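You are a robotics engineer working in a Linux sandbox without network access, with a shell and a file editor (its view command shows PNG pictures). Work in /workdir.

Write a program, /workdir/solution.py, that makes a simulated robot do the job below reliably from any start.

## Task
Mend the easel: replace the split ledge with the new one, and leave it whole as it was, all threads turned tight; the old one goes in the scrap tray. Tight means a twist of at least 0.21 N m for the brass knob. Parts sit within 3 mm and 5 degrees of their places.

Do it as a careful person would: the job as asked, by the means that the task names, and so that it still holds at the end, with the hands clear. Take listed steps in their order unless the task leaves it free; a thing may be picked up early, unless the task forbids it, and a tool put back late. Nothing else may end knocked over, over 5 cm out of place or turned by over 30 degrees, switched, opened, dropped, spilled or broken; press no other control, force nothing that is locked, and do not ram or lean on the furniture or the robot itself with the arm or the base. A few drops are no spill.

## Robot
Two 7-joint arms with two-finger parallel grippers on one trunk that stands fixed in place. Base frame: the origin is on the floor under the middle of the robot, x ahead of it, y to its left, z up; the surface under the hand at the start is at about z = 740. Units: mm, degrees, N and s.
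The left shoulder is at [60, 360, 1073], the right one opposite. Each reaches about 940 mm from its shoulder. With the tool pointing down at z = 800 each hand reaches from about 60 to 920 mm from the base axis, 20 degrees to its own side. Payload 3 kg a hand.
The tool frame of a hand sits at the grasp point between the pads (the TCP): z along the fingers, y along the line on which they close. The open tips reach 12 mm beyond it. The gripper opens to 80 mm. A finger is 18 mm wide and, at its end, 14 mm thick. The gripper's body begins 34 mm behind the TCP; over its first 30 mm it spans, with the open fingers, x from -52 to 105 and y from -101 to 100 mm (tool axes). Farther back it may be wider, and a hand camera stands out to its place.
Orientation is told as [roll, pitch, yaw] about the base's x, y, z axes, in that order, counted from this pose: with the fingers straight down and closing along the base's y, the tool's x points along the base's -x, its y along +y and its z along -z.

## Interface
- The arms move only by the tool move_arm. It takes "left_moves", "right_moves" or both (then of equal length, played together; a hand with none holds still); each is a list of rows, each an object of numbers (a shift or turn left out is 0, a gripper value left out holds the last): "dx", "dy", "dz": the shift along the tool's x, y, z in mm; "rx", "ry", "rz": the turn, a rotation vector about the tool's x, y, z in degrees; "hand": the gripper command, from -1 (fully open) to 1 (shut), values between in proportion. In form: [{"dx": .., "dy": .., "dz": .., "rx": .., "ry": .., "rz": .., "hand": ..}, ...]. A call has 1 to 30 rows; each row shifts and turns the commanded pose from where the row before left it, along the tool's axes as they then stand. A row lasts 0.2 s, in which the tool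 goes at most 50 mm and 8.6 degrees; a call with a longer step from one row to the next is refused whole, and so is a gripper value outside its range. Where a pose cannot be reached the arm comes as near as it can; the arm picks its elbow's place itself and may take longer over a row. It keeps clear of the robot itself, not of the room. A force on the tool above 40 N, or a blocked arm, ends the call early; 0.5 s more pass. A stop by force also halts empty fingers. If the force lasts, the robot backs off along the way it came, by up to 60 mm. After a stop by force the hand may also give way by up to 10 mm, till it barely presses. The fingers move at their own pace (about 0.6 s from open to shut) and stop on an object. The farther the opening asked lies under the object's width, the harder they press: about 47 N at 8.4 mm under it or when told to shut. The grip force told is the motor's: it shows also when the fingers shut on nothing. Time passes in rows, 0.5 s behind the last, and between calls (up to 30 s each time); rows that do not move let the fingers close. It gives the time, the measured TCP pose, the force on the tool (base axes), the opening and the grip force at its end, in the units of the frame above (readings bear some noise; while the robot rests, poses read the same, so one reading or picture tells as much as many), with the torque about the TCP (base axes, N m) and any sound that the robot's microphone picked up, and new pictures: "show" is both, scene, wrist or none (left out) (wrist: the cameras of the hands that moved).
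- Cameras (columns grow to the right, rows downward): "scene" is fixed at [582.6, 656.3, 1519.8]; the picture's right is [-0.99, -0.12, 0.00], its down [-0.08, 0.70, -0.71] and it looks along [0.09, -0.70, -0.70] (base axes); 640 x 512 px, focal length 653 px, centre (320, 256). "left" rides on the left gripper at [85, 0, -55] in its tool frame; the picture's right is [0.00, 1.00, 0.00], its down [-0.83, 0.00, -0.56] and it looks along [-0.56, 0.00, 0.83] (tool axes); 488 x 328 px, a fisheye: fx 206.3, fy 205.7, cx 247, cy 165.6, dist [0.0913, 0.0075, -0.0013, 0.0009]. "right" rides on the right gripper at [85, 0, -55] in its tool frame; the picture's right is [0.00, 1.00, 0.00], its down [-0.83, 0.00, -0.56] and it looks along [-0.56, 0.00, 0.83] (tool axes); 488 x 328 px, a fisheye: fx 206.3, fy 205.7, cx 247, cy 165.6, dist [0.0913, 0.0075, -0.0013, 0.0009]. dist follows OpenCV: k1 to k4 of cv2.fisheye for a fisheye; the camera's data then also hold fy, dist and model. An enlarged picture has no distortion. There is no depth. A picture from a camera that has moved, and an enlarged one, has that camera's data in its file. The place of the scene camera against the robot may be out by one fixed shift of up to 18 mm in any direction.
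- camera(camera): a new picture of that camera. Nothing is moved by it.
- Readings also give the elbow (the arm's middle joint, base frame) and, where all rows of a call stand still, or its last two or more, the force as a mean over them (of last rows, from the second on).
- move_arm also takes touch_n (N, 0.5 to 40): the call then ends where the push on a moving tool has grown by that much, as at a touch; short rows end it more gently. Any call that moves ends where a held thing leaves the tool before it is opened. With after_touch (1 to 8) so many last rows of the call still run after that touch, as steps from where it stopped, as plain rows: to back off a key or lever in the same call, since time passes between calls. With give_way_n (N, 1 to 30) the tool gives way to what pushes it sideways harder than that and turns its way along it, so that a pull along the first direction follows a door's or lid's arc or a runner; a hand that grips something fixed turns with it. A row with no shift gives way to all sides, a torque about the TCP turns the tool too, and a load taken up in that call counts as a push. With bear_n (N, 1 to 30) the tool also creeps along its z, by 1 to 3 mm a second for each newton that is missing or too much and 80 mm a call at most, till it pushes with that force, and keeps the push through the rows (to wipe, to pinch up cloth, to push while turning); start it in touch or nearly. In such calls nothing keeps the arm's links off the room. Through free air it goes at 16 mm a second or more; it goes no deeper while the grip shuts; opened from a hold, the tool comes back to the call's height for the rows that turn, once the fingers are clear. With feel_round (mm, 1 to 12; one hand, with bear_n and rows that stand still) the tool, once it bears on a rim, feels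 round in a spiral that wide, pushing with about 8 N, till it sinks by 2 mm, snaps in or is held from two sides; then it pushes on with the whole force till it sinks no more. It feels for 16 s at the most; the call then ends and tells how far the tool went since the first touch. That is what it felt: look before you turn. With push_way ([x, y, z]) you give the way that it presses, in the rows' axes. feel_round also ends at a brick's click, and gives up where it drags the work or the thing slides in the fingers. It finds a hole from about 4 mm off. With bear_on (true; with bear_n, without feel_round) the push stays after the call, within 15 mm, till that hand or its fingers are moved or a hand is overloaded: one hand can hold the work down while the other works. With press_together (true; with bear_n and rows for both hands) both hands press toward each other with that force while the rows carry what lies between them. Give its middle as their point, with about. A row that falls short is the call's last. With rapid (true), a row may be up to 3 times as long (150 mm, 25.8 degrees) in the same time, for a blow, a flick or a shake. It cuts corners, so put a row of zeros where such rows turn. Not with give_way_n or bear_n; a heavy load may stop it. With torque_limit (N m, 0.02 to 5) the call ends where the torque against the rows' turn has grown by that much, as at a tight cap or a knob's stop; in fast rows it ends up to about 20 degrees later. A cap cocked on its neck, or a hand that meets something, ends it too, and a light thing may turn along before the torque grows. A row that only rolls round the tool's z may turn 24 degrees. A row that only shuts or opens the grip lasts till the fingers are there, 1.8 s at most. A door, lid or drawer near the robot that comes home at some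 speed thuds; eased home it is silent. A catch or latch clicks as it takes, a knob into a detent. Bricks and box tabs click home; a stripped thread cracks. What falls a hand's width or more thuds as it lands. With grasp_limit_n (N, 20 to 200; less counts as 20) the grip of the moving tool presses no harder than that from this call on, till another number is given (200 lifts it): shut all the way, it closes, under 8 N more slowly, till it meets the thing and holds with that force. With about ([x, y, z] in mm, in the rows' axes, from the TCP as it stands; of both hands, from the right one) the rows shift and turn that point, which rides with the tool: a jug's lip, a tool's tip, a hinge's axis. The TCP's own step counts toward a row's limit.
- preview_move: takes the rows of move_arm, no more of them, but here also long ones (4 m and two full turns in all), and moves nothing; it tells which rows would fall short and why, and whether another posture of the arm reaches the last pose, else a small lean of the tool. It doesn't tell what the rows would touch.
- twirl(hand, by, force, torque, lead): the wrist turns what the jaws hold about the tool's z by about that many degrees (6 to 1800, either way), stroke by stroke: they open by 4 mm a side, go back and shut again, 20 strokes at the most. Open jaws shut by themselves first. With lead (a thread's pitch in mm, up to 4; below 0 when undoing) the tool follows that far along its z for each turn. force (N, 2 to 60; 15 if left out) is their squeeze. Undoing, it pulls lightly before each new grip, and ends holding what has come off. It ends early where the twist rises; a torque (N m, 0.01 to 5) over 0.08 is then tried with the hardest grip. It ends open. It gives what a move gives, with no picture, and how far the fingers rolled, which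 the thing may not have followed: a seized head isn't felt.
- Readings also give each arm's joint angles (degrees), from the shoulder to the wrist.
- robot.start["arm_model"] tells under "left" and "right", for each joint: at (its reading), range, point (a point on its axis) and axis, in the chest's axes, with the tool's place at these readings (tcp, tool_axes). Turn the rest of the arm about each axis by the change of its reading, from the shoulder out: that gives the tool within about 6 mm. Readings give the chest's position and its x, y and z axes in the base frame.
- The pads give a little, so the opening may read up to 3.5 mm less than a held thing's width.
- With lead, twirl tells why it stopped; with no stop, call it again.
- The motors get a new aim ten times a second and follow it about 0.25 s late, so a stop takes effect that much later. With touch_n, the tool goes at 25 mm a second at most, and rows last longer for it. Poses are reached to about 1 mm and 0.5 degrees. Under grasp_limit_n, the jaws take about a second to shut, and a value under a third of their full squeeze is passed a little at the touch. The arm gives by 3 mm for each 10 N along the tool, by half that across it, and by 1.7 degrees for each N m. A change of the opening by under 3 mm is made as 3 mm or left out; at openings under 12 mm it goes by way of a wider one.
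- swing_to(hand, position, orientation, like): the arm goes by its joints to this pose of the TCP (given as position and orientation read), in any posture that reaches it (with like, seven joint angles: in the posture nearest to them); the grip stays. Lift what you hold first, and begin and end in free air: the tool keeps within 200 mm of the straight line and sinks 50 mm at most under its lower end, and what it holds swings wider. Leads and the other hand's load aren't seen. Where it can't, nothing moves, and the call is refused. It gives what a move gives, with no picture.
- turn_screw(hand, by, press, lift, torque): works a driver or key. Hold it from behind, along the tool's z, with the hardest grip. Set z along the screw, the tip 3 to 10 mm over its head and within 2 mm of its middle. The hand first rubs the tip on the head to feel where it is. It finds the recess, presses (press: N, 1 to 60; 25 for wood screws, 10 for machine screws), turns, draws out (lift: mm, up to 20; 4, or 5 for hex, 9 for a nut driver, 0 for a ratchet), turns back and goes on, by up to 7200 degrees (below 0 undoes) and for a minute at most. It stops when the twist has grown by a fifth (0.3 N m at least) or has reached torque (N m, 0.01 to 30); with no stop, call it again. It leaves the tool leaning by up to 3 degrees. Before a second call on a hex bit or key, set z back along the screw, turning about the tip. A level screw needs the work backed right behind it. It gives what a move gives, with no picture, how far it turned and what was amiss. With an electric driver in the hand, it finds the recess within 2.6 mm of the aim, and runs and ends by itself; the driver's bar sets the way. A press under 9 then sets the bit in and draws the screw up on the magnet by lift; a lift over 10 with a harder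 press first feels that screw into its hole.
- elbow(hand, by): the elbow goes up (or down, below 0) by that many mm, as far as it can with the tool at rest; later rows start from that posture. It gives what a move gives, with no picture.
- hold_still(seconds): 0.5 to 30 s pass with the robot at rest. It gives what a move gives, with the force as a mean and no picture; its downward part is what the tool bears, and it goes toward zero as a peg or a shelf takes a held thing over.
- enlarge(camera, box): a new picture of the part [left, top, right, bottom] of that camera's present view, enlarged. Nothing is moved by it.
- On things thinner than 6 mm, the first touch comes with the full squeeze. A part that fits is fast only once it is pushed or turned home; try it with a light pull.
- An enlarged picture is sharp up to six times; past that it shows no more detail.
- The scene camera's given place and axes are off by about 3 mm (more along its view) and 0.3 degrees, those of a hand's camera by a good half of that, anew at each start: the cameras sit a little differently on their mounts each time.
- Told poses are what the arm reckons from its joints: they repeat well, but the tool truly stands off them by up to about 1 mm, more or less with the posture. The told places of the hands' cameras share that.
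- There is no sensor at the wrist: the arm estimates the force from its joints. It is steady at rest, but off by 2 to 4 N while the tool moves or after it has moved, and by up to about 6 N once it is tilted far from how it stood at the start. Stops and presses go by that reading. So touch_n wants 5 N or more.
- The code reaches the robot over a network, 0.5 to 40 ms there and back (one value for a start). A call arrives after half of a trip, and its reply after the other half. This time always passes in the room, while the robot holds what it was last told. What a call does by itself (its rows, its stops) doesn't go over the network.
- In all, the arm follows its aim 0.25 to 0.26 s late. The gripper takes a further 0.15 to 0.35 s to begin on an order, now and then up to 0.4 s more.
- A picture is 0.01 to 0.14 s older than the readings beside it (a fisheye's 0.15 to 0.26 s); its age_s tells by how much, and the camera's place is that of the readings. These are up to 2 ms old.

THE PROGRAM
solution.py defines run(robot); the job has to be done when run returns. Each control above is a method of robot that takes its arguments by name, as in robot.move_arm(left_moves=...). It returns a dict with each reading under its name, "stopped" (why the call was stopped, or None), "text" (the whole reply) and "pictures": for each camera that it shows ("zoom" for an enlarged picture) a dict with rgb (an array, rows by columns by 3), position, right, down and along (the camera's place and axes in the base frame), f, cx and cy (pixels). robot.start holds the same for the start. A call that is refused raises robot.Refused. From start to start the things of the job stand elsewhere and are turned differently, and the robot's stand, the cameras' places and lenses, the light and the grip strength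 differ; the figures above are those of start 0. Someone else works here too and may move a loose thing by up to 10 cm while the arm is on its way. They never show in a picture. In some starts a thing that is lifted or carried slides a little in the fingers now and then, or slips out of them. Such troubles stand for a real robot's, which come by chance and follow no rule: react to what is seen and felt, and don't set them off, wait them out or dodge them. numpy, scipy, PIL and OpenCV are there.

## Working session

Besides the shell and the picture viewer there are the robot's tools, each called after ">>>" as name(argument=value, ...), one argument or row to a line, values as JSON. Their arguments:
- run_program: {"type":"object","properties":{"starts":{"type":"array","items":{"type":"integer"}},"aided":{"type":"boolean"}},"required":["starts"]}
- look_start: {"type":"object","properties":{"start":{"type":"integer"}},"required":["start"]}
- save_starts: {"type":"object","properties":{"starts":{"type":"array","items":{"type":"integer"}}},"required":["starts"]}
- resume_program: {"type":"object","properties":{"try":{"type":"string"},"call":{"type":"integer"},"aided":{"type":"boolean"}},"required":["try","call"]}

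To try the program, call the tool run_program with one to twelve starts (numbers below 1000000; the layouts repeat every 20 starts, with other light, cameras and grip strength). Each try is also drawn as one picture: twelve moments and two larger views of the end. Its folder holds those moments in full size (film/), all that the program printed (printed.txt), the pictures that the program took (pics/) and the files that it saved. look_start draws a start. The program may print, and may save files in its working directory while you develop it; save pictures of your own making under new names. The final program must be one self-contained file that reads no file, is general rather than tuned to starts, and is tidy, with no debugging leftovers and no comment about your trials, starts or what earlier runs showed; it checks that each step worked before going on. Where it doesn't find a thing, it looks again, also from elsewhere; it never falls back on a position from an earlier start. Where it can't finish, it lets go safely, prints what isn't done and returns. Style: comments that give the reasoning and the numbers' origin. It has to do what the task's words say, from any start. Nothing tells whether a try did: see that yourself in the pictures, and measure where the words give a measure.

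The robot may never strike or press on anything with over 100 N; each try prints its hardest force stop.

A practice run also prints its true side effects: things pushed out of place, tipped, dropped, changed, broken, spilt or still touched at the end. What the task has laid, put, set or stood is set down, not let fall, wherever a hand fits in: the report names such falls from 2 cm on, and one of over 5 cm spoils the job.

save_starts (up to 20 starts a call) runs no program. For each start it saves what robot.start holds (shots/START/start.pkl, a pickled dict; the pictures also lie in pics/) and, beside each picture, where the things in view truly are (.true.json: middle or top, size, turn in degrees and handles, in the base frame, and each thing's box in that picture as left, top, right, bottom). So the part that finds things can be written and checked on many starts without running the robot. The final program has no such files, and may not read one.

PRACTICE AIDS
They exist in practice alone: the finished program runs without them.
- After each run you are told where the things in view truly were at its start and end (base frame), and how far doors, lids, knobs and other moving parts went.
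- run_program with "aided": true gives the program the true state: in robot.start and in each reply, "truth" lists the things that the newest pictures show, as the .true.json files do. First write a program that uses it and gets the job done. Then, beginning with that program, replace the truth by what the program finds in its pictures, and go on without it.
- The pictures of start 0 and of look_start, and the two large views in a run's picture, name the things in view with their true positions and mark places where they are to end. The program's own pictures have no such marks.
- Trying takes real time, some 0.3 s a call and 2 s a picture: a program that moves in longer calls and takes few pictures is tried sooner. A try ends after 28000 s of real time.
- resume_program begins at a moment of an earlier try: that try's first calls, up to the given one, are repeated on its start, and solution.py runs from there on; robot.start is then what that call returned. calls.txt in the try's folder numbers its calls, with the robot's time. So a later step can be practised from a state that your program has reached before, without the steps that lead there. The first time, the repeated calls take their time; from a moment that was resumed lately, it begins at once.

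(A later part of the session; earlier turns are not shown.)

>>> run_program(
  starts=[200,201,202,203,204,205,206,207,208,209],
  aided=false,
)

```text
start 200: the program ran to its end; ended at 1426 s after 893 calls; force stops 0; side effects: none; picture: runs/049_start200/film.png
truly, at the start (base frame, mm): new ledge middle [733.0, 212.0, 760.0], turned 150.0 degrees; little canvas middle [653.0, 35.0, 844.0], turned -90.0 degrees; canvas holder middle [661.0, 35.0, 892.0], turned -90.0 degrees; crown bar middle [672.0, 35.0, 927.0], turned -90.0 degrees; brass knob middle [672.0, 90.0, 945.0], turned -90.0 degrees; brass knob middle [672.0, -20.0, 945.0], turned -90.0 degrees; split ledge middle [661.0, 35.0, 796.0], turned -90.0 degrees; easel scrap top [567.0, -200.0, 753.0], turned -90.0 degrees
truly, at the end (base frame, mm): new ledge middle [660.0, 40.0, 796.0], turned -89.0 degrees; little canvas middle [652.0, 39.0, 844.0], turned -89.0 degrees; canvas holder middle [660.0, 40.0, 892.0], turned -88.0 degrees; crown bar middle [672.0, 41.0, 927.0], turned -89.0 degrees; brass knob middle [670.0, 96.0, 945.0], turned -58.0 degrees; brass knob middle [673.0, -14.0, 945.0], turned 141.0 degrees; split ledge middle [570.0, -203.0, 764.0], turned -90.0 degrees; easel scrap top [567.0, -201.0, 753.0], turned -90.0 degrees; scrap tray middle [567.0, -201.0, 763.0], turned -90.0 degrees; yellow shirt middle [924.0, 559.0, 776.0], its own corners (two of the hem, then the upper outer ends) [[819.0, 544.0, 746.0], [908.0, 519.0, 746.0], [993.0, 498.0, 752.0], [853.0, 615.0, 745.0]], the middle of its top edge [1025.0, 609.0, 752.0], 21% lying open; shirt tray middle [922.0, 555.0, 785.0], turned -90.0 degrees; easel foot middle [666.0, 41.0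, 845.0], turned -88.0 degrees; repair job board middle [627.0, 34.0, 744.0], turned -90.0 degrees; leaflet middle [1007.0, 23.0, 873.0], turned -102.0 degrees
Trying again: the right knob slipped out of the fingers.
The easel is mended, and the split ledge lies in the scrap tray.

start 201: the program ran to its end; ended at 1383 s after 859 calls; force stops 0; side effects: none; picture: runs/049_start201/film.png
truly, at the start (base frame, mm): new ledge middle [662.0, 224.0, 760.0], turned -8.0 degrees; little canvas middle [653.0, 35.0, 844.0], turned -90.0 degrees; canvas holder middle [661.0, 35.0, 892.0], turned -90.0 degrees; crown bar middle [672.0, 35.0, 927.0], turned -90.0 degrees; brass knob middle [672.0, 90.0, 945.0], turned -90.0 degrees; brass knob middle [672.0, -20.0, 945.0], turned -90.0 degrees; split ledge middle [661.0, 35.0, 796.0], turned -90.0 degrees; easel scrap top [567.0, -200.0, 753.0], turned -90.0 degrees; scrap tray middle [567.0, -200.0, 763.0], turned -90.0 degrees
truly, at the end (base frame, mm): new ledge middle [655.0, 34.0, 796.0], turned -91.0 degrees; little canvas middle [648.0, 35.0, 844.0], turned -91.0 degrees; canvas holder middle [656.0, 35.0, 892.0], turned -91.0 degrees; crown bar middle [666.0, 33.0, 927.0], turned -91.0 degrees; brass knob middle [667.0, 89.0, 945.0], turned 123.0 degrees; brass knob middle [665.0, -21.0, 945.0], turned 139.0 degrees; split ledge middle [569.0, -200.0, 764.0], turned -90.0 degrees; easel scrap top [567.0, -200.0, 753.0], turned -90.0 degrees; scrap tray middle [567.0, -200.0, 763.0], turned -90.0 degrees; shirt tray middle [922.0, 555.0, 785.0], turned -90.0 degrees; yellow shirt middle [924.0, 559.0, 776.0], its own corners (two of the hem, then the upper outer ends) [[819.0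, 544.0, 746.0], [908.0, 519.0, 746.0], [993.0, 498.0, 752.0], [853.0, 615.0, 745.0]], the middle of its top edge [1025.0, 609.0, 752.0], 21% lying open; leaflet middle [970.0, -56.0, 873.0], turned -73.0 degrees; easel foot middle [661.0, 34.0, 845.0], turned -91.0 degrees; repair job board middle [627.0, 35.0, 744.0], turned -90.0 degrees
Trying again: the canvas slipped out of the fingers.
Trying again: the split ledge slipped out of the fingers.
The easel is mended, and the split ledge lies in the scrap tray.

start 202: the program ran to its end; ended at 1354 s after 828 calls; force stops 0; side effects: none; picture: runs/049_start202/film.png
truly, at the start (base frame, mm): new ledge middle [582.0, 265.0, 760.0], turned -30.0 degrees; little canvas middle [553.0, 35.0, 844.0], turned -90.0 degrees; canvas holder middle [561.0, 35.0, 892.0], turned -90.0 degrees; crown bar middle [572.0, 35.0, 927.0], turned -90.0 degrees; brass knob middle [572.0, 90.0, 945.0], turned -90.0 degrees; brass knob middle [572.0, -20.0, 945.0], turned -90.0 degrees; split ledge middle [561.0, 35.0, 796.0], turned -90.0 degrees; easel scrap top [467.0, -200.0, 753.0], turned -90.0 degrees; scrap tray middle [467.0, -200.0, 763.0], turned -90.0 degrees; easel foot middle [567.0, 35.0, 845.0], turned -90.0 degrees; repair job board middle [527.0, 35.0, 744.0], turned -90.0 degrees
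truly, at the end (base frame, mm): new ledge middle [563.0, 39.0, 796.0], turned -94.0 degrees; little canvas middle [555.0, 41.0, 844.0], turned -95.0 degrees; canvas holder middle [563.0, 39.0, 892.0], turned -94.0 degrees; crown bar middle [574.0, 37.0, 927.0], turned -94.0 degrees; brass knob middle [577.0, 92.0, 945.0], turned 126.0 degrees; brass knob middle [570.0, -17.0, 945.0], turned 136.0 degrees; split ledge middle [472.0, -197.0, 764.0], turned -90.0 degrees; easel scrap top [468.0, -199.0, 753.0], turned -90.0 degrees; scrap tray middle [468.0, -199.0, 763.0], turned -90.0 degrees; yellow shirt middle [824.0, 559.0, 776.0], its own corners (two of the hem, then the upper outer ends) [[719.0, 544.0, 746.0], [808.0, 519.0, 746.0], [893.0, 498.0, 752.0], [753.0, 615.0, 745.0]], the middle of its top edge [925.0, 609.0, 752.0], 21% lying open; shirt tray middle [822.0, 555.0, 785.0], turned -90.0 degrees; easel foot middle [569.0, 38.0, 845.0], turned -94.0 degrees; repair job board middle [528.0, 36.0, 744.0], turned -90.0 degrees; leaflet middle [868.0, -22.0, 873.0], turned -81.0 degrees
Trying again: the right knob slipped out of the fingers.
The easel is mended, and the split ledge lies in the scrap tray.

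start 203: the program ran to its end; ended at 1325 s after 817 calls; force stops 0; side effects: none; picture: runs/049_start203/film.png
truly, at the start (base frame, mm): new ledge middle [751.0, 223.0, 760.0], turned -116.0 degrees; little canvas middle [652.0, 35.0, 844.0], turned -90.0 degrees; canvas holder middle [661.0, 35.0, 892.0], turned -90.0 degrees; crown bar middle [672.0, 35.0, 927.0], turned -90.0 degrees; brass knob middle [672.0, 90.0, 945.0], turned -90.0 degrees; brass knob middle [672.0, -20.0, 945.0], turned -90.0 degrees; split ledge middle [661.0, 35.0, 796.0], turned -90.0 degrees; easel scrap top [567.0, -200.0, 753.0], turned -90.0 degrees; scrap tray middle [567.0, -200.0, 763.0], turned -90.0 degrees
truly, at the end (base frame, mm): new ledge middle [673.0, 39.0, 796.0], turned -91.0 degrees; little canvas middle [665.0, 40.0, 844.0], turned -91.0 degrees; canvas holder middle [673.0, 39.0, 892.0], turned -91.0 degrees; crown bar middle [685.0, 38.0, 927.0], turned -92.0 degrees; brass knob middle [685.0, 93.0, 945.0], turned -56.0 degrees; brass knob middle [683.0, -17.0, 945.0], turned 138.0 degrees; split ledge middle [573.0, -201.0, 764.0], turned -90.0 degrees; easel scrap top [568.0, -200.0, 753.0], turned -90.0 degrees; scrap tray middle [568.0, -200.0, 763.0], turned -90.0 degrees; yellow shirt middle [924.0, 559.0, 776.0], its own corners (two of the hem, then the upper outer ends) [[818.0, 544.0, 746.0], [907.0, 519.0, 746.0], [993.0, 498.0, 752.0], [853.0, 616.0, 745.0]], the middle of its top edge [1025.0, 610.0, 752.0], 21% lying open; shirt tray middle [922.0, 555.0, 785.0], turned -90.0 degrees; easel foot middle [679.0, 39.0, 845.0], turned -91.0 degrees; repair job board middle [628.0, 35.0, 744.0], turned -90.0 degrees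; leaflet middle [976.0, -19.0, 873.0], turned -97.0 degrees
The easel is mended, and the split ledge lies in the scrap tray.

start 204: the program ran to its end; ended at 1414 s after 878 calls; force stops 0; side effects: none; picture: runs/049_start204/film.png
truly, at the start (base frame, mm): new ledge middle [721.0, 179.0, 760.0], turned 136.0 degrees; little canvas middle [703.0, -15.0, 844.0], turned -90.0 degrees; canvas holder middle [711.0, -15.0, 892.0], turned -90.0 degrees; crown bar middle [722.0, -15.0, 927.0], turned -90.0 degrees; brass knob middle [722.0, 40.0, 945.0], turned -90.0 degrees; brass knob middle [722.0, -70.0, 945.0], turned -90.0 degrees; split ledge middle [711.0, -15.0, 796.0], turned -90.0 degrees; easel scrap top [617.0, -250.0, 753.0], turned -90.0 degrees; scrap tray middle [617.0, -250.0, 763.0], turned -90.0 degrees
truly, at the end (base frame, mm): new ledge middle [716.0, -15.0, 796.0], turned -90.0 degrees; little canvas middle [707.0, -16.0, 844.0], turned -90.0 degrees; canvas holder middle [714.0, -15.0, 892.0], turned -90.0 degrees; crown bar middle [726.0, -15.0, 927.0], turned -90.0 degrees; brass knob middle [726.0, 41.0, 945.0], turned 128.0 degrees; brass knob middle [726.0, -69.0, 945.0], turned 160.0 degrees; split ledge middle [621.0, -251.0, 764.0], turned -90.0 degrees; easel scrap top [617.0, -250.0, 753.0], turned -90.0 degrees; scrap tray middle [617.0, -250.0, 763.0], turned -90.0 degrees; yellow shirt middle [974.0, 509.0, 776.0], its own corners (two of the hem, then the upper outer ends) [[869.0, 494.0, 746.0], [958.0, 469.0, 746.0], [1043.0, 448.0, 752.0], [903.0, 565.0, 745.0]], the middle of its top edge [1075.0, 559.0, 752.0], 21% lying open; shirt tray middle [972.0, 505.0, 785.0], turned -90.0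 degrees; easel foot middle [721.0, -14.0, 845.0], turned -90.0 degrees; leaflet middle [1043.0, 94.0, 873.0], turned -99.0 degrees; repair job board middle [677.0, -15.0, 744.0], turned -90.0 degrees
The easel is mended, and the split ledge lies in the scrap tray.

start 205: the program ran to its end; ended at 1406 s after 884 calls; force stops 0; side effects: none; picture: runs/049_start205/film.png
truly, at the start (base frame, mm): new ledge middle [564.0, 201.0, 760.0], turned 45.0 degrees; little canvas middle [453.0, -15.0, 844.0], turned -90.0 degrees; canvas holder middle [461.0, -15.0, 892.0], turned -90.0 degrees; crown bar middle [472.0, -15.0, 927.0], turned -90.0 degrees; brass knob middle [472.0, 40.0, 945.0], turned -90.0 degrees; brass knob middle [472.0, -70.0, 945.0], turned -90.0 degrees; split ledge middle [461.0, -15.0, 796.0], turned -90.0 degrees; easel scrap top [367.0, -250.0, 753.0], turned -90.0 degrees
truly, at the end (base frame, mm): new ledge middle [461.0, -23.0, 796.0], turned -90.0 degrees; little canvas middle [453.0, -24.0, 844.0], turned -90.0 degrees; canvas holder middle [462.0, -23.0, 892.0], turned -90.0 degrees; crown bar middle [473.0, -23.0, 927.0], turned -90.0 degrees; brass knob middle [473.0, 33.0, 945.0], turned -39.0 degrees; brass knob middle [472.0, -77.0, 945.0], turned 155.0 degrees; split ledge middle [371.0, -251.0, 764.0], turned -90.0 degrees; easel scrap top [367.0, -252.0, 753.0], turned -90.0 degrees; scrap tray middle [367.0, -252.0, 763.0], turned -90.0 degrees; shirt tray middle [722.0, 505.0, 785.0], turned -90.0 degrees; yellow shirt middle [724.0, 509.0, 776.0], its own corners (two of the hem, then the upper outer ends) [[619.0, 494.0, 746.0], [707.0, 469.0, 746.0], [793.0, 448.0, 752.0], [653.0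, 565.0, 745.0]], the middle of its top edge [825.0, 560.0, 752.0], 21% lying open; easel foot middle [467.0, -22.0, 845.0], turned -90.0 degrees; repair job board middle [427.0, -17.0, 744.0], turned -90.0 degrees; leaflet middle [792.0, -88.0, 873.0], turned -101.0 degrees
Trying again: the new ledge stopped +86 mm from the height of its seat.
Trying again: the new ledge sat badly in the fingers.
The easel is mended, and the split ledge lies in the scrap tray.

start 206: the program ran to its end; ended at 1460 s after 907 calls; force stops 0; side effects: none; picture: runs/049_start206/film.png
truly, at the start (base frame, mm): new ledge middle [666.0, 206.0, 760.0], turned 137.0 degrees; little canvas middle [553.0, -15.0, 844.0], turned -90.0 degrees; canvas holder middle [561.0, -15.0, 892.0], turned -90.0 degrees; crown bar middle [572.0, -15.0, 927.0], turned -90.0 degrees; brass knob middle [572.0, 40.0, 945.0], turned -90.0 degrees; brass knob middle [572.0, -70.0, 945.0], turned -90.0 degrees; split ledge middle [561.0, -15.0, 796.0], turned -90.0 degrees; easel scrap top [467.0, -250.0, 753.0], turned -90.0 degrees; scrap tray middle [467.0, -250.0, 763.0], turned -90.0 degrees; easel foot middle [567.0, -15.0, 845.0], turned -90.0 degrees
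truly, at the end (base frame, mm): new ledge middle [563.0, -19.0, 796.0], turned -90.0 degrees; little canvas middle [555.0, -20.0, 844.0], turned -90.0 degrees; canvas holder middle [564.0, -19.0, 892.0], turned -90.0 degrees; crown bar middle [574.0, -19.0, 927.0], turned -90.0 degrees; brass knob middle [574.0, 37.0, 945.0], turned 136.0 degrees; brass knob middle [575.0, -73.0, 945.0], turned -35.0 degrees; split ledge middle [471.0, -253.0, 764.0], turned -90.0 degrees; easel scrap top [467.0, -250.0, 753.0], turned -90.0 degrees; scrap tray middle [467.0, -250.0, 763.0], turned -90.0 degrees; yellow shirt middle [824.0, 509.0, 776.0], its own corners (two of the hem, then the upper outer ends) [[719.0, 494.0, 746.0], [807.0, 469.0, 746.0], [893.0, 448.0, 752.0], [753.0, 565.0, 745.0]], the middle of its top edge [925.0, 560.0, 752.0], 21% lying open; shirt tray middle [822.0, 505.0, 785.0], turned -90.0 degrees; easel foot middle [570.0, -18.0, 845.0], turned -90.0 degrees; repair job board middle [527.0, -15.0, 744.0], turned -90.0 degrees; leaflet middle [899.0, -54.0, 873.0], turned -88.0 degrees
The easel is mended, and the split ledge lies in the scrap tray.

start 207: the program ran to its end; ended at 1369 s after 846 calls; force stops 0; side effects: none; picture: runs/049_start207/film.png
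truly, at the start (base frame, mm): new ledge middle [578.0, 268.0, 760.0], turned 139.0 degrees; little canvas middle [502.0, 35.0, 844.0], turned -90.0 degrees; canvas holder middle [511.0, 35.0, 892.0], turned -90.0 degrees; crown bar middle [522.0, 35.0, 927.0], turned -90.0 degrees; brass knob middle [522.0, 90.0, 945.0], turned -90.0 degrees; brass knob middle [522.0, -20.0, 945.0], turned -90.0 degrees; split ledge middle [511.0, 35.0, 796.0], turned -90.0 degrees; easel scrap top [417.0, -200.0, 753.0], turned -90.0 degrees; scrap tray middle [417.0, -200.0, 763.0], turned -90.0 degrees; easel foot middle [517.0, 35.0, 845.0], turned -90.0 degrees; leaflet middle [829.0, 75.0, 873.0], turned -94.0 degrees; repair job board middle [477.0, 35.0, 744.0], turned -90.0 degrees
truly, at the end (base frame, mm): new ledge middle [517.0, 33.0, 796.0], turned -90.0 degrees; little canvas middle [510.0, 33.0, 844.0], turned -91.0 degrees; canvas holder middle [517.0, 34.0, 892.0], turned -90.0 degrees; crown bar middle [527.0, 32.0, 927.0], turned -90.0 degrees; brass knob middle [528.0, 88.0, 945.0], turned 137.0 degrees; brass knob middle [528.0, -22.0, 945.0], turned 142.0 degrees; split ledge middle [427.0, -201.0, 764.0], turned -90.0 degrees; easel scrap top [418.0, -200.0, 753.0], turned -90.0 degrees; scrap tray middle [418.0, -200.0, 763.0], turned -90.0 degrees; yellow shirt middle [774.0, 559.0, 776.0], its own corners (two of the hem, then the upper outer ends) [[668.0, 544.0, 746.0], [757.0, 519.0, 746.0], [843.0, 498.0, 752.0], [703.0, 615.0, 745.0]], the middle of its top edge [875.0, 610.0, 752.0], 21% lying open; shirt tray middle [772.0, 555.0, 785.0], turned -90.0 degrees; easel foot middle [523.0, 33.0, 845.0], turned -90.0 degrees; repair job board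 middle [478.0, 35.0, 744.0], turned -90.0 degrees; leaflet middle [829.0, 75.0, 873.0], turned -94.0 degrees
The easel is mended, and the split ledge lies in the scrap tray.

start 208: the program ran to its end; ended at 1389 s after 860 calls; force stops 0; side effects: none; picture: runs/049_start208/film.png
truly, at the start (base frame, mm): new ledge middle [703.0, 201.0, 760.0], turned -170.0 degrees; little canvas middle [653.0, 35.0, 844.0], turned -90.0 degrees; canvas holder middle [661.0, 35.0, 892.0], turned -90.0 degrees; crown bar middle [672.0, 35.0, 927.0], turned -90.0 degrees; brass knob middle [672.0, 90.0, 945.0], turned -90.0 degrees; brass knob middle [672.0, -20.0, 945.0], turned -90.0 degrees; split ledge middle [661.0, 35.0, 796.0], turned -90.0 degrees; easel scrap top [567.0, -200.0, 753.0], turned -90.0 degrees; easel foot middle [667.0, 35.0, 845.0], turned -90.0 degrees; repair job board middle [627.0, 35.0, 744.0], turned -90.0 degrees
truly, at the end (base frame, mm): new ledge middle [655.0, 42.0, 796.0], turned -96.0 degrees; little canvas middle [648.0, 43.0, 844.0], turned -96.0 degrees; canvas holder middle [656.0, 42.0, 893.0], turned -96.0 degrees; crown bar middle [666.0, 40.0, 927.0], turned -96.0 degrees; brass knob middle [672.0, 95.0, 945.0], turned -63.0 degrees; brass knob middle [660.0, -15.0, 945.0], turned 130.0 degrees; split ledge middle [571.0, -200.0, 764.0], turned -90.0 degrees; easel scrap top [567.0, -198.0, 753.0], turned -90.0 degrees; scrap tray middle [567.0, -198.0, 763.0], turned -90.0 degrees; yellow shirt middle [924.0, 559.0, 776.0], its own corners (two of the hem, then the upper outer ends) [[819.0, 544.0, 746.0], [908.0, 519.0, 746.0], [993.0, 498.0, 752.0], [853.0, 615.0, 745.0]], the middle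 of its top edge [1025.0, 609.0, 752.0], 21% lying open; shirt tray middle [922.0, 555.0, 785.0], turned -90.0 degrees; easel foot middle [661.0, 40.0, 845.0], turned -96.0 degrees; leaflet middle [945.0, 100.0, 873.0], turned -90.0 degrees; repair job board middle [627.0, 37.0, 744.0], turned -90.0 degrees
The easel is mended, and the split ledge lies in the scrap tray.

start 209: the program ran to its end; ended at 1350 s after 821 calls; force stops 0; side effects: none; picture: runs/049_start209/film.png
truly, at the start (base frame, mm): new ledge middle [623.0, 250.0, 760.0], turned -45.0 degrees; little canvas middle [503.0, 35.0, 844.0], turned -90.0 degrees; canvas holder middle [511.0, 35.0, 892.0], turned -90.0 degrees; crown bar middle [522.0, 35.0, 927.0], turned -90.0 degrees; brass knob middle [522.0, 90.0, 945.0], turned -90.0 degrees; brass knob middle [522.0, -20.0, 945.0], turned -90.0 degrees; split ledge middle [511.0, 35.0, 796.0], turned -90.0 degrees; easel scrap top [417.0, -200.0, 753.0], turned -90.0 degrees; leaflet middle [857.0, -35.0, 873.0], turned -104.0 degrees; scrap tray middle [417.0, -200.0, 763.0], turned -90.0 degrees
truly, at the end (base frame, mm): new ledge middle [512.0, 27.0, 796.0], turned -91.0 degrees; little canvas middle [504.0, 27.0, 844.0], turned -91.0 degrees; canvas holder middle [512.0, 29.0, 892.0], turned -91.0 degrees; crown bar middle [523.0, 27.0, 927.0], turned -92.0 degrees; brass knob middle [524.0, 83.0, 945.0], turned 139.0 degrees; brass knob middle [521.0, -27.0, 945.0], turned -34.0 degrees; split ledge middle [422.0, -201.0, 764.0], turned -89.0 degrees; easel scrap top [418.0, -200.0, 753.0], turned -90.0 degrees; scrap tray middle [418.0, -200.0, 763.0], turned -90.0 degrees; shirt tray middle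 [772.0, 555.0, 785.0], turned -90.0 degrees; yellow shirt middle [774.0, 559.0, 776.0], its own corners (two of the hem, then the upper outer ends) [[669.0, 544.0, 746.0], [758.0, 519.0, 746.0], [843.0, 498.0, 752.0], [703.0, 615.0, 745.0]], the middle of its top edge [875.0, 609.0, 752.0], 21% lying open; easel foot middle [517.0, 28.0, 845.0], turned -91.0 degrees; repair job board middle [478.0, 34.0, 744.0], turned -90.0 degrees; leaflet middle [857.0, -35.0, 873.0], turned -104.0 degrees
Trying again: the canvas stopped +8 mm from the height of its seat.
The easel is mended, and the split ledge lies in the scrap tray.
```

View /workdir/runs/049_start205/film.png

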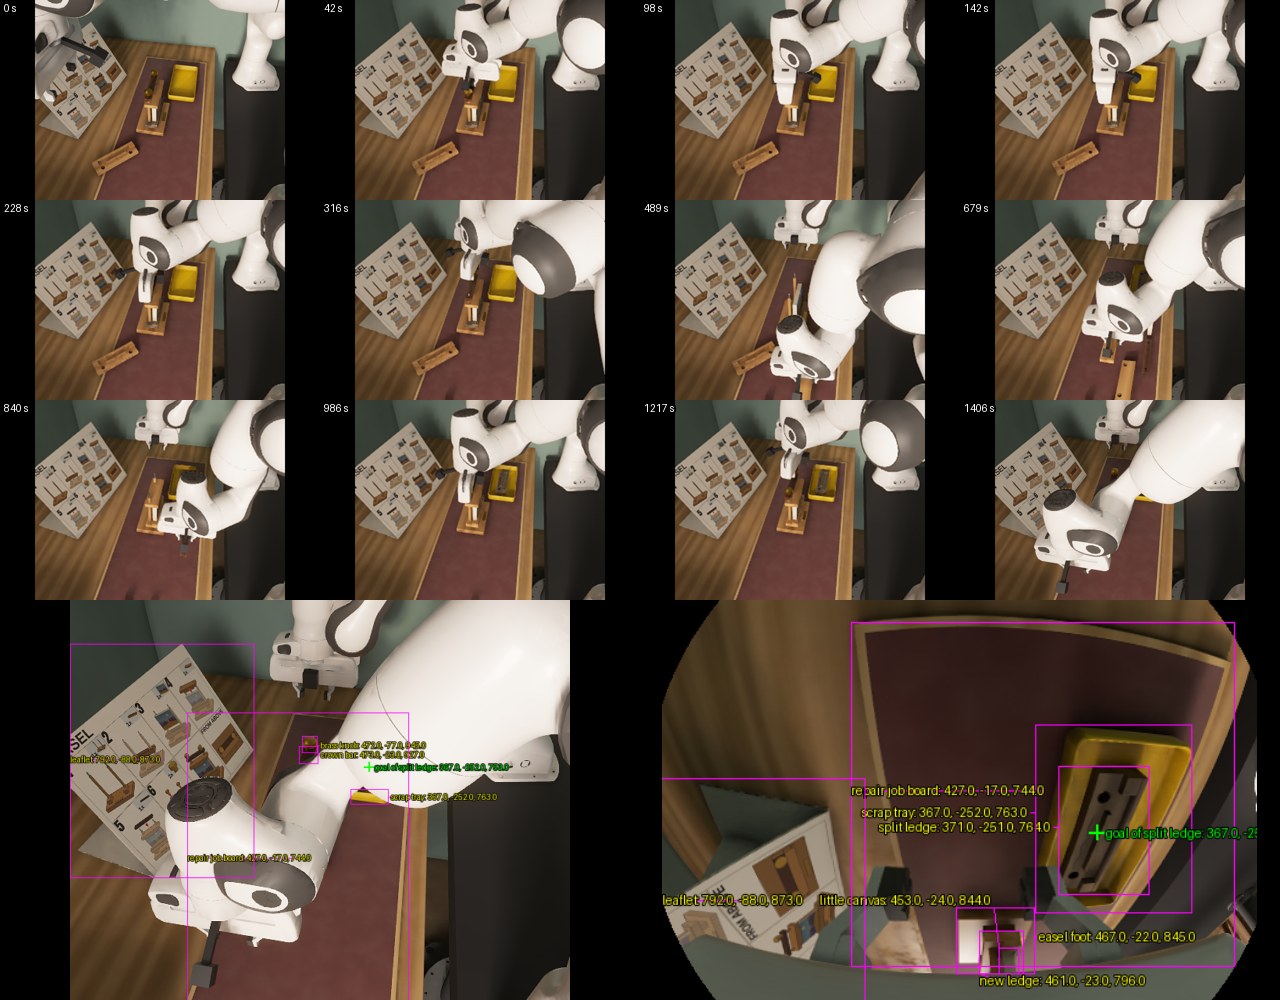

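```bash
cd /workdir && ls runs/049_start205 && ls runs/049_start205/film && tail -5 runs/049_start205/calls.txt | cut -c1-250
```

```text
calls.txt
film
film.png
pics
printed.txt
solution.py
00_0s.png
01_42s.png
02_98s.png
03_142s.png
04_228s.png
05_316s.png
06_489s.png
07_679s.png
08_840s.png
09_986s.png
10_1217s.png
11_1406s.png
880 1398.9 s move_arm
881 1400.0 s move_arm
882 1401.3 s move_arm
883 1404.8 s move_arm
884 1406.3 s move_arm
```

>>> run_program(
  starts=[210,211,212,213,214,215,216,217,218,219],
  aided=false,
)

```text
start 210: the program ran to its end; ended at 1425 s after 880 calls; force stops 0; side effects: none; picture: runs/050_start210/film.png
truly, at the start (base frame, mm): new ledge middle [674.0, 201.0, 760.0], turned -81.0 degrees; little canvas middle [553.0, -15.0, 844.0], turned -90.0 degrees; canvas holder middle [561.0, -15.0, 892.0], turned -90.0 degrees; crown bar middle [572.0, -15.0, 927.0], turned -90.0 degrees; brass knob middle [572.0, 40.0, 945.0], turned -90.0 degrees; brass knob middle [572.0, -70.0, 945.0], turned -90.0 degrees; split ledge middle [561.0, -15.0, 796.0], turned -90.0 degrees; easel scrap top [467.0, -250.0, 753.0], turned -90.0 degrees; scrap tray middle [467.0, -250.0, 763.0], turned -90.0 degrees; easel foot middle [567.0, -15.0, 845.0], turned -90.0 degrees; repair job board middle [527.0, -15.0, 744.0], turned -90.0 degrees
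truly, at the end (base frame, mm): new ledge middle [576.0, -10.0, 796.0], turned -93.0 degrees; little canvas middle [568.0, -10.0, 844.0], turned -93.0 degrees; canvas holder middle [576.0, -9.0, 892.0], turned -93.0 degrees; crown bar middle [586.0, -11.0, 927.0], turned -93.0 degrees; brass knob middle [590.0, 45.0, 945.0], turned -63.0 degrees; brass knob middle [584.0, -65.0, 945.0], turned 121.0 degrees; split ledge middle [472.0, -251.0, 764.0], turned -90.0 degrees; easel scrap top [467.0, -250.0, 753.0], turned -90.0 degrees; scrap tray middle [467.0, -250.0, 763.0], turned -90.0 degrees; yellow shirt middle [824.0, 509.0, 776.0], its own corners (two of the hem, then the upper outer ends) [[719.0, 494.0, 746.0], [808.0, 469.0, 746.0], [893.0, 448.0, 752.0], [753.0, 565.0, 745.0]], the middle of its top edge [925.0, 559.0, 752.0], 21% lying open; shirt tray middle [822.0, 505.0, 785.0], turned -90.0 degrees; easel foot middle [582.0, -10.0, 845.0], turned -93.0 degrees; repair job board middle [527.0, -16.0, 744.0], turned -90.0 degrees; leaflet middle [880.0, -55.0, 873.0], turned -97.0 degrees
Trying again: the right knob missed its stud.
The easel is mended, and the split ledge lies in the scrap tray.

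start 211: the program ran to its end; ended at 1399 s after 881 calls; force stops 0; side effects: none; picture: runs/050_start211/film.png
truly, at the start (base frame, mm): new ledge middle [741.0, 216.0, 760.0], turned 23.0 degrees; little canvas middle [703.0, 35.0, 844.0], turned -90.0 degrees; canvas holder middle [711.0, 35.0, 892.0], turned -90.0 degrees; crown bar middle [722.0, 35.0, 927.0], turned -90.0 degrees; brass knob middle [722.0, 90.0, 945.0], turned -90.0 degrees; brass knob middle [722.0, -20.0, 945.0], turned -90.0 degrees; split ledge middle [711.0, 35.0, 796.0], turned -90.0 degrees; easel scrap top [617.0, -200.0, 753.0], turned -90.0 degrees
truly, at the end (base frame, mm): new ledge middle [719.0, 29.0, 796.0], turned -89.0 degrees; little canvas middle [711.0, 29.0, 844.0], turned -89.0 degrees; canvas holder middle [719.0, 29.0, 892.0], turned -89.0 degrees; crown bar middle [729.0, 28.0, 927.0], turned -89.0 degrees; brass knob middle [728.0, 83.0, 945.0], turned 119.0 degrees; brass knob middle [730.0, -27.0, 945.0], turned -47.0 degrees; split ledge middle [624.0, -198.0, 764.0], turned -90.0 degrees; easel scrap top [617.0, -198.0, 753.0], turned -90.0 degrees; scrap tray middle [617.0, -198.0, 763.0], turned -90.0 degrees; yellow shirt middle [974.0, 559.0, 776.0], its own corners (two of the hem, then the upper outer ends) [[869.0, 544.0, 746.0], [958.0, 519.0, 746.0], [1043.0, 498.0, 752.0], [903.0, 615.0, 745.0]], the middle of its top edge [1075.0, 609.0, 752.0], 21% lying open; shirt tray middle [972.0, 555.0, 785.0], turned -90.0 degrees; easel foot middle [724.0, 28.0, 845.0], turned -89.0 degrees; repair job board middle [677.0, 37.0, 744.0], turned -90.0 degrees; leaflet middle [1002.0, -6.0, 873.0], turned -78.0 degrees
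The easel is mended, and the split ledge lies in the scrap tray.

start 212: the program ran to its end; ended at 1312 s after 834 calls; force stops 0; side effects: none; picture: runs/050_start212/film.png
truly, at the start (base frame, mm): new ledge middle [708.0, 229.0, 760.0], turned -152.0 degrees; little canvas middle [603.0, 35.0, 844.0], turned -90.0 degrees; canvas holder middle [611.0, 35.0, 892.0], turned -90.0 degrees; crown bar middle [622.0, 35.0, 927.0], turned -90.0 degrees; brass knob middle [622.0, 90.0, 945.0], turned -90.0 degrees; brass knob middle [622.0, -20.0, 945.0], turned -90.0 degrees; split ledge middle [611.0, 35.0, 796.0], turned -90.0 degrees; easel scrap top [517.0, -200.0, 753.0], turned -90.0 degrees; scrap tray middle [517.0, -200.0, 763.0], turned -90.0 degrees
truly, at the end (base frame, mm): new ledge middle [611.0, 35.0, 796.0], turned -91.0 degrees; little canvas middle [602.0, 35.0, 844.0], turned -91.0 degrees; canvas holder middle [611.0, 37.0, 892.0], turned -91.0 degrees; crown bar middle [621.0, 35.0, 927.0], turned -92.0 degrees; brass knob middle [622.0, 91.0, 945.0], turned -62.0 degrees; brass knob middle [620.0, -19.0, 945.0], turned 140.0 degrees; split ledge middle [519.0, -204.0, 764.0], turned -90.0 degrees; easel scrap top [517.0, -201.0, 753.0], turned -90.0 degrees; scrap tray middle [517.0, -201.0, 763.0], turned -90.0 degrees; yellow shirt middle [874.0, 559.0, 776.0], its own corners (two of the hem, then the upper outer ends) [[769.0, 544.0, 746.0], [858.0, 519.0, 746.0], [943.0, 498.0, 752.0], [803.0, 615.0, 745.0]], the middle of its top edge [975.0, 609.0, 752.0], 21% lying open; shirt tray middle [872.0, 555.0, 785.0], turned -90.0 degrees; easel foot middle [616.0, 36.0, 845.0], turned -91.0 degrees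; repair job board middle [577.0, 34.0, 744.0], turned -90.0 degrees; leaflet middle [961.0, 58.0, 873.0], turned -91.0 degrees
Trying again: the new ledge sat badly in the fingers.
The easel is mended, and the split ledge lies in the scrap tray.

start 213: the program ran to its end; ended at 1275 s after 776 calls; force stops 0; side effects: none; picture: runs/050_start213/film.png
truly, at the start (base frame, mm): new ledge middle [701.0, 207.0, 760.0], turned 38.0 degrees; little canvas middle [653.0, -15.0, 844.0], turned -90.0 degrees; canvas holder middle [661.0, -15.0, 892.0], turned -90.0 degrees; crown bar middle [672.0, -15.0, 927.0], turned -90.0 degrees; brass knob middle [672.0, 40.0, 945.0], turned -90.0 degrees; brass knob middle [672.0, -70.0, 945.0], turned -90.0 degrees; split ledge middle [661.0, -15.0, 796.0], turned -90.0 degrees; easel scrap top [567.0, -250.0, 753.0], turned -90.0 degrees; scrap tray middle [567.0, -250.0, 763.0], turned -90.0 degrees; easel foot middle [667.0, -15.0, 845.0], turned -90.0 degrees
truly, at the end (base frame, mm): new ledge middle [663.0, -12.0, 796.0], turned -94.0 degrees; little canvas middle [655.0, -10.0, 844.0], turned -94.0 degrees; canvas holder middle [663.0, -12.0, 892.0], turned -94.0 degrees; crown bar middle [673.0, -14.0, 927.0], turned -94.0 degrees; brass knob middle [677.0, 42.0, 945.0], turned 123.0 degrees; brass knob middle [669.0, -68.0, 945.0], turned -44.0 degrees; split ledge middle [571.0, -250.0, 764.0], turned -90.0 degrees; easel scrap top [567.0, -249.0, 753.0], turned -90.0 degrees; scrap tray middle [567.0, -249.0, 763.0], turned -90.0 degrees; yellow shirt middle [924.0, 509.0, 776.0], its own corners (two of the hem, then the upper outer ends) [[819.0, 494.0, 746.0], [908.0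, 469.0, 746.0], [993.0, 448.0, 752.0], [853.0, 565.0, 745.0]], the middle of its top edge [1025.0, 559.0, 752.0], 21% lying open; shirt tray middle [922.0, 505.0, 785.0], turned -90.0 degrees; easel foot middle [668.0, -13.0, 845.0], turned -94.0 degrees; leaflet middle [974.0, -104.0, 873.0], turned -98.0 degrees; repair job board middle [627.0, -14.0, 744.0], turned -90.0 degrees
Trying again: the canvas slipped out of the fingers.
The easel is mended, and the split ledge lies in the scrap tray.

start 214: the program ran to its end; ended at 1336 s after 869 calls; force stops 0; side effects: none; picture: runs/050_start214/film.png
truly, at the start (base frame, mm): new ledge middle [646.0, 101.0, 759.0], turned 74.0 degrees; little canvas middle [503.0, 35.0, 844.0], turned -90.0 degrees; canvas holder middle [511.0, 35.0, 892.0], turned -90.0 degrees; crown bar middle [522.0, 35.0, 927.0], turned -90.0 degrees; brass knob middle [522.0, 90.0, 945.0], turned -90.0 degrees; brass knob middle [522.0, -20.0, 945.0], turned -90.0 degrees; split ledge middle [511.0, 35.0, 796.0], turned -90.0 degrees; easel scrap top [417.0, -200.0, 753.0], turned -90.0 degrees; leaflet middle [840.0, -46.0, 873.0], turned -97.0 degrees
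truly, at the end (base frame, mm): new ledge middle [510.0, 35.0, 796.0], turned -91.0 degrees; little canvas middle [502.0, 35.0, 844.0], turned -91.0 degrees; canvas holder middle [509.0, 35.0, 892.0], turned -91.0 degrees; crown bar middle [520.0, 34.0, 927.0], turned -91.0 degrees; brass knob middle [521.0, 89.0, 945.0], turned 138.0 degrees; brass knob middle [520.0, -21.0, 945.0], turned 131.0 degrees; split ledge middle [419.0, -202.0, 764.0], turned -90.0 degrees; easel scrap top [417.0, -200.0, 753.0], turned -90.0 degrees; scrap tray middle [417.0, -200.0, 763.0], turned -90.0 degrees; yellow shirt middle [774.0, 559.0, 776.0], its own corners (two of the hem, then the upper outer ends) [[669.0, 544.0, 746.0], [758.0, 519.0, 746.0], [843.0, 498.0, 752.0], [703.0, 615.0, 745.0]], the middle of its top edge [875.0, 609.0, 752.0], 21% lying open; shirt tray middle [772.0, 555.0, 785.0], turned -90.0 degrees; easel foot middle [516.0, 35.0, 845.0], turned -91.0 degrees; repair job board middle [477.0, 35.0, 744.0], turned -90.0 degrees; leaflet middle [840.0, -46.0, 873.0], turned -97.0 degrees
Trying again: the new ledge sat badly in the fingers.
The easel is mended, and the split ledge lies in the scrap tray.

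start 215: the program ran to its end; ended at 1392 s after 915 calls; force stops 0; side effects: none; picture: runs/050_start215/film.png
truly, at the start (base frame, mm): new ledge middle [588.0, 208.0, 760.0], turned -39.0 degrees; little canvas middle [553.0, 35.0, 844.0], turned -90.0 degrees; canvas holder middle [561.0, 35.0, 892.0], turned -90.0 degrees; crown bar middle [572.0, 35.0, 927.0], turned -90.0 degrees; brass knob middle [572.0, 90.0, 945.0], turned -90.0 degrees; brass knob middle [572.0, -20.0, 945.0], turned -90.0 degrees; split ledge middle [561.0, 35.0, 796.0], turned -90.0 degrees; easel scrap top [467.0, -200.0, 753.0], turned -90.0 degrees
truly, at the end (base frame, mm): new ledge middle [560.0, 39.0, 796.0], turned -91.0 degrees; little canvas middle [552.0, 40.0, 844.0], turned -91.0 degrees; canvas holder middle [560.0, 39.0, 892.0], turned -90.0 degrees; crown bar middle [570.0, 38.0, 927.0], turned -90.0 degrees; brass knob middle [571.0, 93.0, 945.0], turned 133.0 degrees; brass knob middle [570.0, -17.0, 945.0], turned 144.0 degrees; split ledge middle [471.0, -201.0, 764.0], turned -90.0 degrees; easel scrap top [467.0, -200.0, 753.0], turned -90.0 degrees; scrap tray middle [467.0, -200.0, 763.0], turned -90.0 degrees; yellow shirt middle [824.0, 559.0, 776.0], its own corners (two of the hem, then the upper outer ends) [[719.0, 544.0, 746.0], [808.0, 519.0, 746.0], [893.0, 498.0, 752.0], [753.0, 615.0, 745.0]], the middle of its top edge [925.0, 609.0, 752.0], 21% lying open; shirt tray middle [822.0, 555.0, 785.0], turned -90.0 degrees; easel foot middle [565.0, 38.0, 845.0], turned -91.0 degrees; repair job board middle [527.0, 35.0, 744.0], turned -90.0 degrees; leaflet middle [910.0, 68.0, 873.0], turned -89.0 degrees
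The easel is mended, and the split ledge lies in the scrap tray.

start 216: the program ran to its end; ended at 1326 s after 868 calls; force stops 0; side effects: none; picture: runs/050_start216/film.png
truly, at the start (base frame, mm): new ledge middle [609.0, 200.0, 760.0], turned 90.0 degrees; little canvas middle [503.0, 35.0, 844.0], turned -90.0 degrees; canvas holder middle [511.0, 35.0, 892.0], turned -90.0 degrees; crown bar middle [522.0, 35.0, 927.0], turned -90.0 degrees; brass knob middle [522.0, 90.0, 945.0], turned -90.0 degrees; brass knob middle [522.0, -20.0, 945.0], turned -90.0 degrees; split ledge middle [511.0, 35.0, 796.0], turned -90.0 degrees; easel scrap top [417.0, -200.0, 753.0], turned -90.0 degrees; scrap tray middle [417.0, -200.0, 763.0], turned -90.0 degrees; easel foot middle [517.0, 35.0, 845.0], turned -90.0 degrees; repair job board middle [477.0, 35.0, 744.0], turned -90.0 degrees
truly, at the end (base frame, mm): new ledge middle [505.0, 35.0, 796.0], turned -95.0 degrees; little canvas middle [497.0, 37.0, 844.0], turned -95.0 degrees; canvas holder middle [504.0, 35.0, 892.0], turned -95.0 degrees; crown bar middle [515.0, 33.0, 927.0], turned -95.0 degrees; brass knob middle [519.0, 88.0, 945.0], turned 135.0 degrees; brass knob middle [511.0, -21.0, 945.0], turned 140.0 degrees; split ledge middle [421.0, -199.0, 764.0], turned -90.0 degrees; easel scrap top [417.0, -199.0, 753.0], turned -90.0 degrees; scrap tray middle [417.0, -199.0, 763.0], turned -90.0 degrees; yellow shirt middle [774.0, 559.0, 776.0], its own corners (two of the hem, then the upper outer ends) [[669.0, 544.0, 746.0], [758.0, 519.0, 746.0], [843.0, 498.0, 752.0], [703.0, 615.0, 745.0]], the middle of its top edge [875.0, 609.0, 752.0], 21% lying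 open; shirt tray middle [772.0, 555.0, 785.0], turned -90.0 degrees; leaflet middle [821.0, 142.0, 873.0], turned -100.0 degrees; easel foot middle [510.0, 34.0, 845.0], turned -95.0 degrees; repair job board middle [477.0, 36.0, 744.0], turned -90.0 degrees
The easel is mended, and the split ledge lies in the scrap tray.

start 217: the program ran to its end; ended at 1217 s after 763 calls; force stops 0; side effects: none; picture: runs/050_start217/film.png
truly, at the start (base frame, mm): new ledge middle [612.0, 240.0, 760.0], turned 62.0 degrees; little canvas middle [603.0, 35.0, 844.0], turned -90.0 degrees; canvas holder middle [611.0, 35.0, 892.0], turned -90.0 degrees; crown bar middle [622.0, 35.0, 927.0], turned -90.0 degrees; brass knob middle [622.0, 90.0, 945.0], turned -90.0 degrees; brass knob middle [622.0, -20.0, 945.0], turned -90.0 degrees; split ledge middle [611.0, 35.0, 796.0], turned -90.0 degrees; easel scrap top [517.0, -200.0, 753.0], turned -90.0 degrees; scrap tray middle [517.0, -200.0, 763.0], turned -90.0 degrees
truly, at the end (base frame, mm): new ledge middle [607.0, 31.0, 796.0], turned -93.0 degrees; little canvas middle [599.0, 32.0, 844.0], turned -94.0 degrees; canvas holder middle [607.0, 32.0, 892.0], turned -94.0 degrees; crown bar middle [618.0, 30.0, 927.0], turned -94.0 degrees; brass knob middle [621.0, 85.0, 945.0], turned 131.0 degrees; brass knob middle [614.0, -25.0, 945.0], turned 135.0 degrees; split ledge middle [520.0, -200.0, 764.0], turned -90.0 degrees; easel scrap top [517.0, -200.0, 753.0], turned -90.0 degrees; scrap tray middle [517.0, -200.0, 763.0], turned -90.0 degrees; yellow shirt middle [874.0, 559.0, 776.0], its own corners (two of the hem, then the upper outer ends) [[769.0, 544.0, 746.0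], [858.0, 519.0, 746.0], [943.0, 498.0, 752.0], [803.0, 615.0, 745.0]], the middle of its top edge [975.0, 609.0, 752.0], 21% lying open; shirt tray middle [872.0, 555.0, 785.0], turned -90.0 degrees; easel foot middle [613.0, 31.0, 845.0], turned -93.0 degrees; repair job board middle [577.0, 35.0, 744.0], turned -90.0 degrees; leaflet middle [916.0, -1.0, 873.0], turned -75.0 degrees
The easel is mended, and the split ledge lies in the scrap tray.

start 218: the program ran to its end; ended at 1268 s after 810 calls; force stops 0; side effects: none; picture: runs/050_start218/film.png
truly, at the start (base frame, mm): new ledge middle [610.0, 190.0, 760.0], turned -20.0 degrees; little canvas middle [603.0, -15.0, 844.0], turned -90.0 degrees; canvas holder middle [611.0, -15.0, 892.0], turned -90.0 degrees; crown bar middle [622.0, -15.0, 927.0], turned -90.0 degrees; brass knob middle [622.0, 40.0, 945.0], turned -90.0 degrees; brass knob middle [622.0, -70.0, 945.0], turned -90.0 degrees; split ledge middle [611.0, -15.0, 796.0], turned -90.0 degrees; easel scrap top [517.0, -250.0, 753.0], turned -90.0 degrees; scrap tray middle [517.0, -250.0, 763.0], turned -90.0 degrees; easel foot middle [617.0, -15.0, 845.0], turned -90.0 degrees; repair job board middle [577.0, -15.0, 744.0], turned -90.0 degrees
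truly, at the end (base frame, mm): new ledge middle [608.0, -12.0, 796.0], turned -92.0 degrees; little canvas middle [600.0, -10.0, 844.0], turned -92.0 degrees; canvas holder middle [607.0, -12.0, 892.0], turned -92.0 degrees; crown bar middle [618.0, -14.0, 927.0], turned -92.0 degrees; brass knob middle [620.0, 42.0, 945.0], turned 138.0 degrees; brass knob middle [616.0, -68.0, 945.0], turned 140.0 degrees; split ledge middle [521.0, -250.0, 764.0], turned -90.0 degrees; easel scrap top [517.0, -250.0, 753.0], turned -90.0 degrees; scrap tray middle [517.0, -250.0, 763.0], turned -90.0 degrees; yellow shirt middle [874.0, 509.0, 776.0], its own corners (two of the hem, then the upper outer ends) [[769.0, 494.0, 746.0], [857.0, 469.0, 746.0], [943.0, 448.0, 752.0], [803.0, 565.0, 745.0]], the middle of its top edge [975.0, 560.0, 752.0], 21% lying open; shirt tray middle [872.0, 505.0, 785.0], turned -90.0 degrees; easel foot middle [613.0, -13.0, 845.0], turned -92.0 degrees; repair job board middle [577.0, -15.0, 744.0], turned -90.0 degrees; leaflet middle [960.0, 26.0, 873.0], turned -96.0 degrees
Trying again: the left knob slipped out of the fingers.
The easel is mended, and the split ledge lies in the scrap tray.

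start 219: the program ran to its end; ended at 1476 s after 962 calls; force stops 0; side effects: none; picture: runs/050_start219/film.png
truly, at the start (base frame, mm): new ledge middle [579.0, 217.0, 760.0], turned -30.0 degrees; little canvas middle [602.0, 35.0, 844.0], turned -90.0 degrees; canvas holder middle [611.0, 35.0, 892.0], turned -90.0 degrees; crown bar middle [622.0, 35.0, 927.0], turned -90.0 degrees; brass knob middle [622.0, 90.0, 945.0], turned -90.0 degrees; brass knob middle [622.0, -20.0, 945.0], turned -90.0 degrees; split ledge middle [611.0, 35.0, 796.0], turned -90.0 degrees; easel scrap top [517.0, -200.0, 753.0], turned -90.0 degrees; scrap tray middle [517.0, -200.0, 763.0], turned -90.0 degrees
truly, at the end (base frame, mm): new ledge middle [617.0, 37.0, 796.0], turned -91.0 degrees; little canvas middle [609.0, 36.0, 844.0], turned -92.0 degrees; canvas holder middle [617.0, 38.0, 892.0], turned -92.0 degrees; crown bar middle [626.0, 36.0, 927.0], turned -92.0 degrees; brass knob middle [629.0, 92.0, 945.0], turned 127.0 degrees; brass knob middle [626.0, -18.0, 945.0], turned 102.0 degrees; split ledge middle [523.0, -201.0, 764.0], turned -90.0 degrees; easel scrap top [517.0, -200.0, 753.0], turned -90.0 degrees; scrap tray middle [517.0, -200.0, 763.0], turned -90.0 degrees; yellow shirt middle [874.0, 559.0, 776.0], its own corners (two of the hem, then the upper outer ends) [[768.0, 544.0, 746.0], [857.0, 519.0, 746.0], [943.0, 498.0, 752.0], [803.0, 615.0, 745.0]], the middle of its top edge [975.0, 610.0, 752.0], 21% lying open; shirt tray middle [872.0, 555.0, 785.0], turned -90.0 degrees; easel foot middle [622.0, 37.0, 845.0], turned -92.0 degrees; leaflet middle [920.0, -52.0, 873.0], turned -103.0 degrees; repair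 job board middle [577.0, 35.0, 744.0], turned -90.0 degrees
Trying again: the split ledge slipped out of the fingers.
Trying again: the right knob was no longer where it had been seen.
The easel is mended, and the split ledge lies in the scrap tray.
```

```bash
cd /workdir && ls dev && grep -l -i -E "torque|twist" dev/*.py | head -20 && cat dev/build.sh && tail -2 runs/050_start219/calls.txt && tail -2 runs/049_start204/calls.txt
```

```text
b1.py
b10.py
b11.py
b2.py
b3.py
b4.py
b5.py
b6.py
b7.py
b7r.py
b8.py
b9.py
build.sh
cur.py
e1.py
e10.py
e11.py
e12.py
e13.py
e14.py
e15.py
e16.py
e17.py
e18.py
e19.py
e2.py
e20.py
e21.py
e22.py
e23.py
e24.py
e25.py
e26.py
e27.py
e28.py
e29.py
e3.py
e30.py
e31.py
e32.py
e33.py
e34.py
e35.py
e36.py
e4.py
e5.py
e6.py
e7.py
e8.py
e9.py
ed.py
f.py
final_049.py
fk.py
l.py
lib0.py
m.png
m.py
oA.txt
oB.txt
only_survey.py
scenes0.png
scenes12.png
scenes18.png
scenes6.png
shelf.py
shelf2.py
shelf3.py
shelf4.py
shelf5.py
st.py
t1.py
t10.py
t11.py
t12.py
t13.py
t14.py
t15.py
t16.py
t2.py
t3.py
t4.py
t5.py
t6.py
t7.py
t8.py
t9.py
tail.py
tri.py
v.py
vA.txt
vB.txt
x_drop.py
x_el2.py
x_elbow.py
x_far.py
x_lean.py
x_meas.py
x_off.py
x_over.py
x_rand.py
x_res15.py
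x_res57.py
x_shelf.py
x_tight.py
x_tumble.py
dev/cur.py
dev/e7.py
dev/e8.py
dev/e9.py
dev/final_049.py
dev/lib0.py
dev/tail.py
dev/x_meas.py
dev/x_tight.py
#!/bin/bash
cd /workdir
if [ "$1" = final ]; then cat src/*.py > solution.py; else cat src/*.py dev/tail.py $2 > solution.py; fi
python3 -m py_compile solution.py && wc -l solution.py
961 1474.1 s move_arm
962 1475.6 s move_arm
877 1412.2 s move_arm
878 1413.8 s move_arm
```

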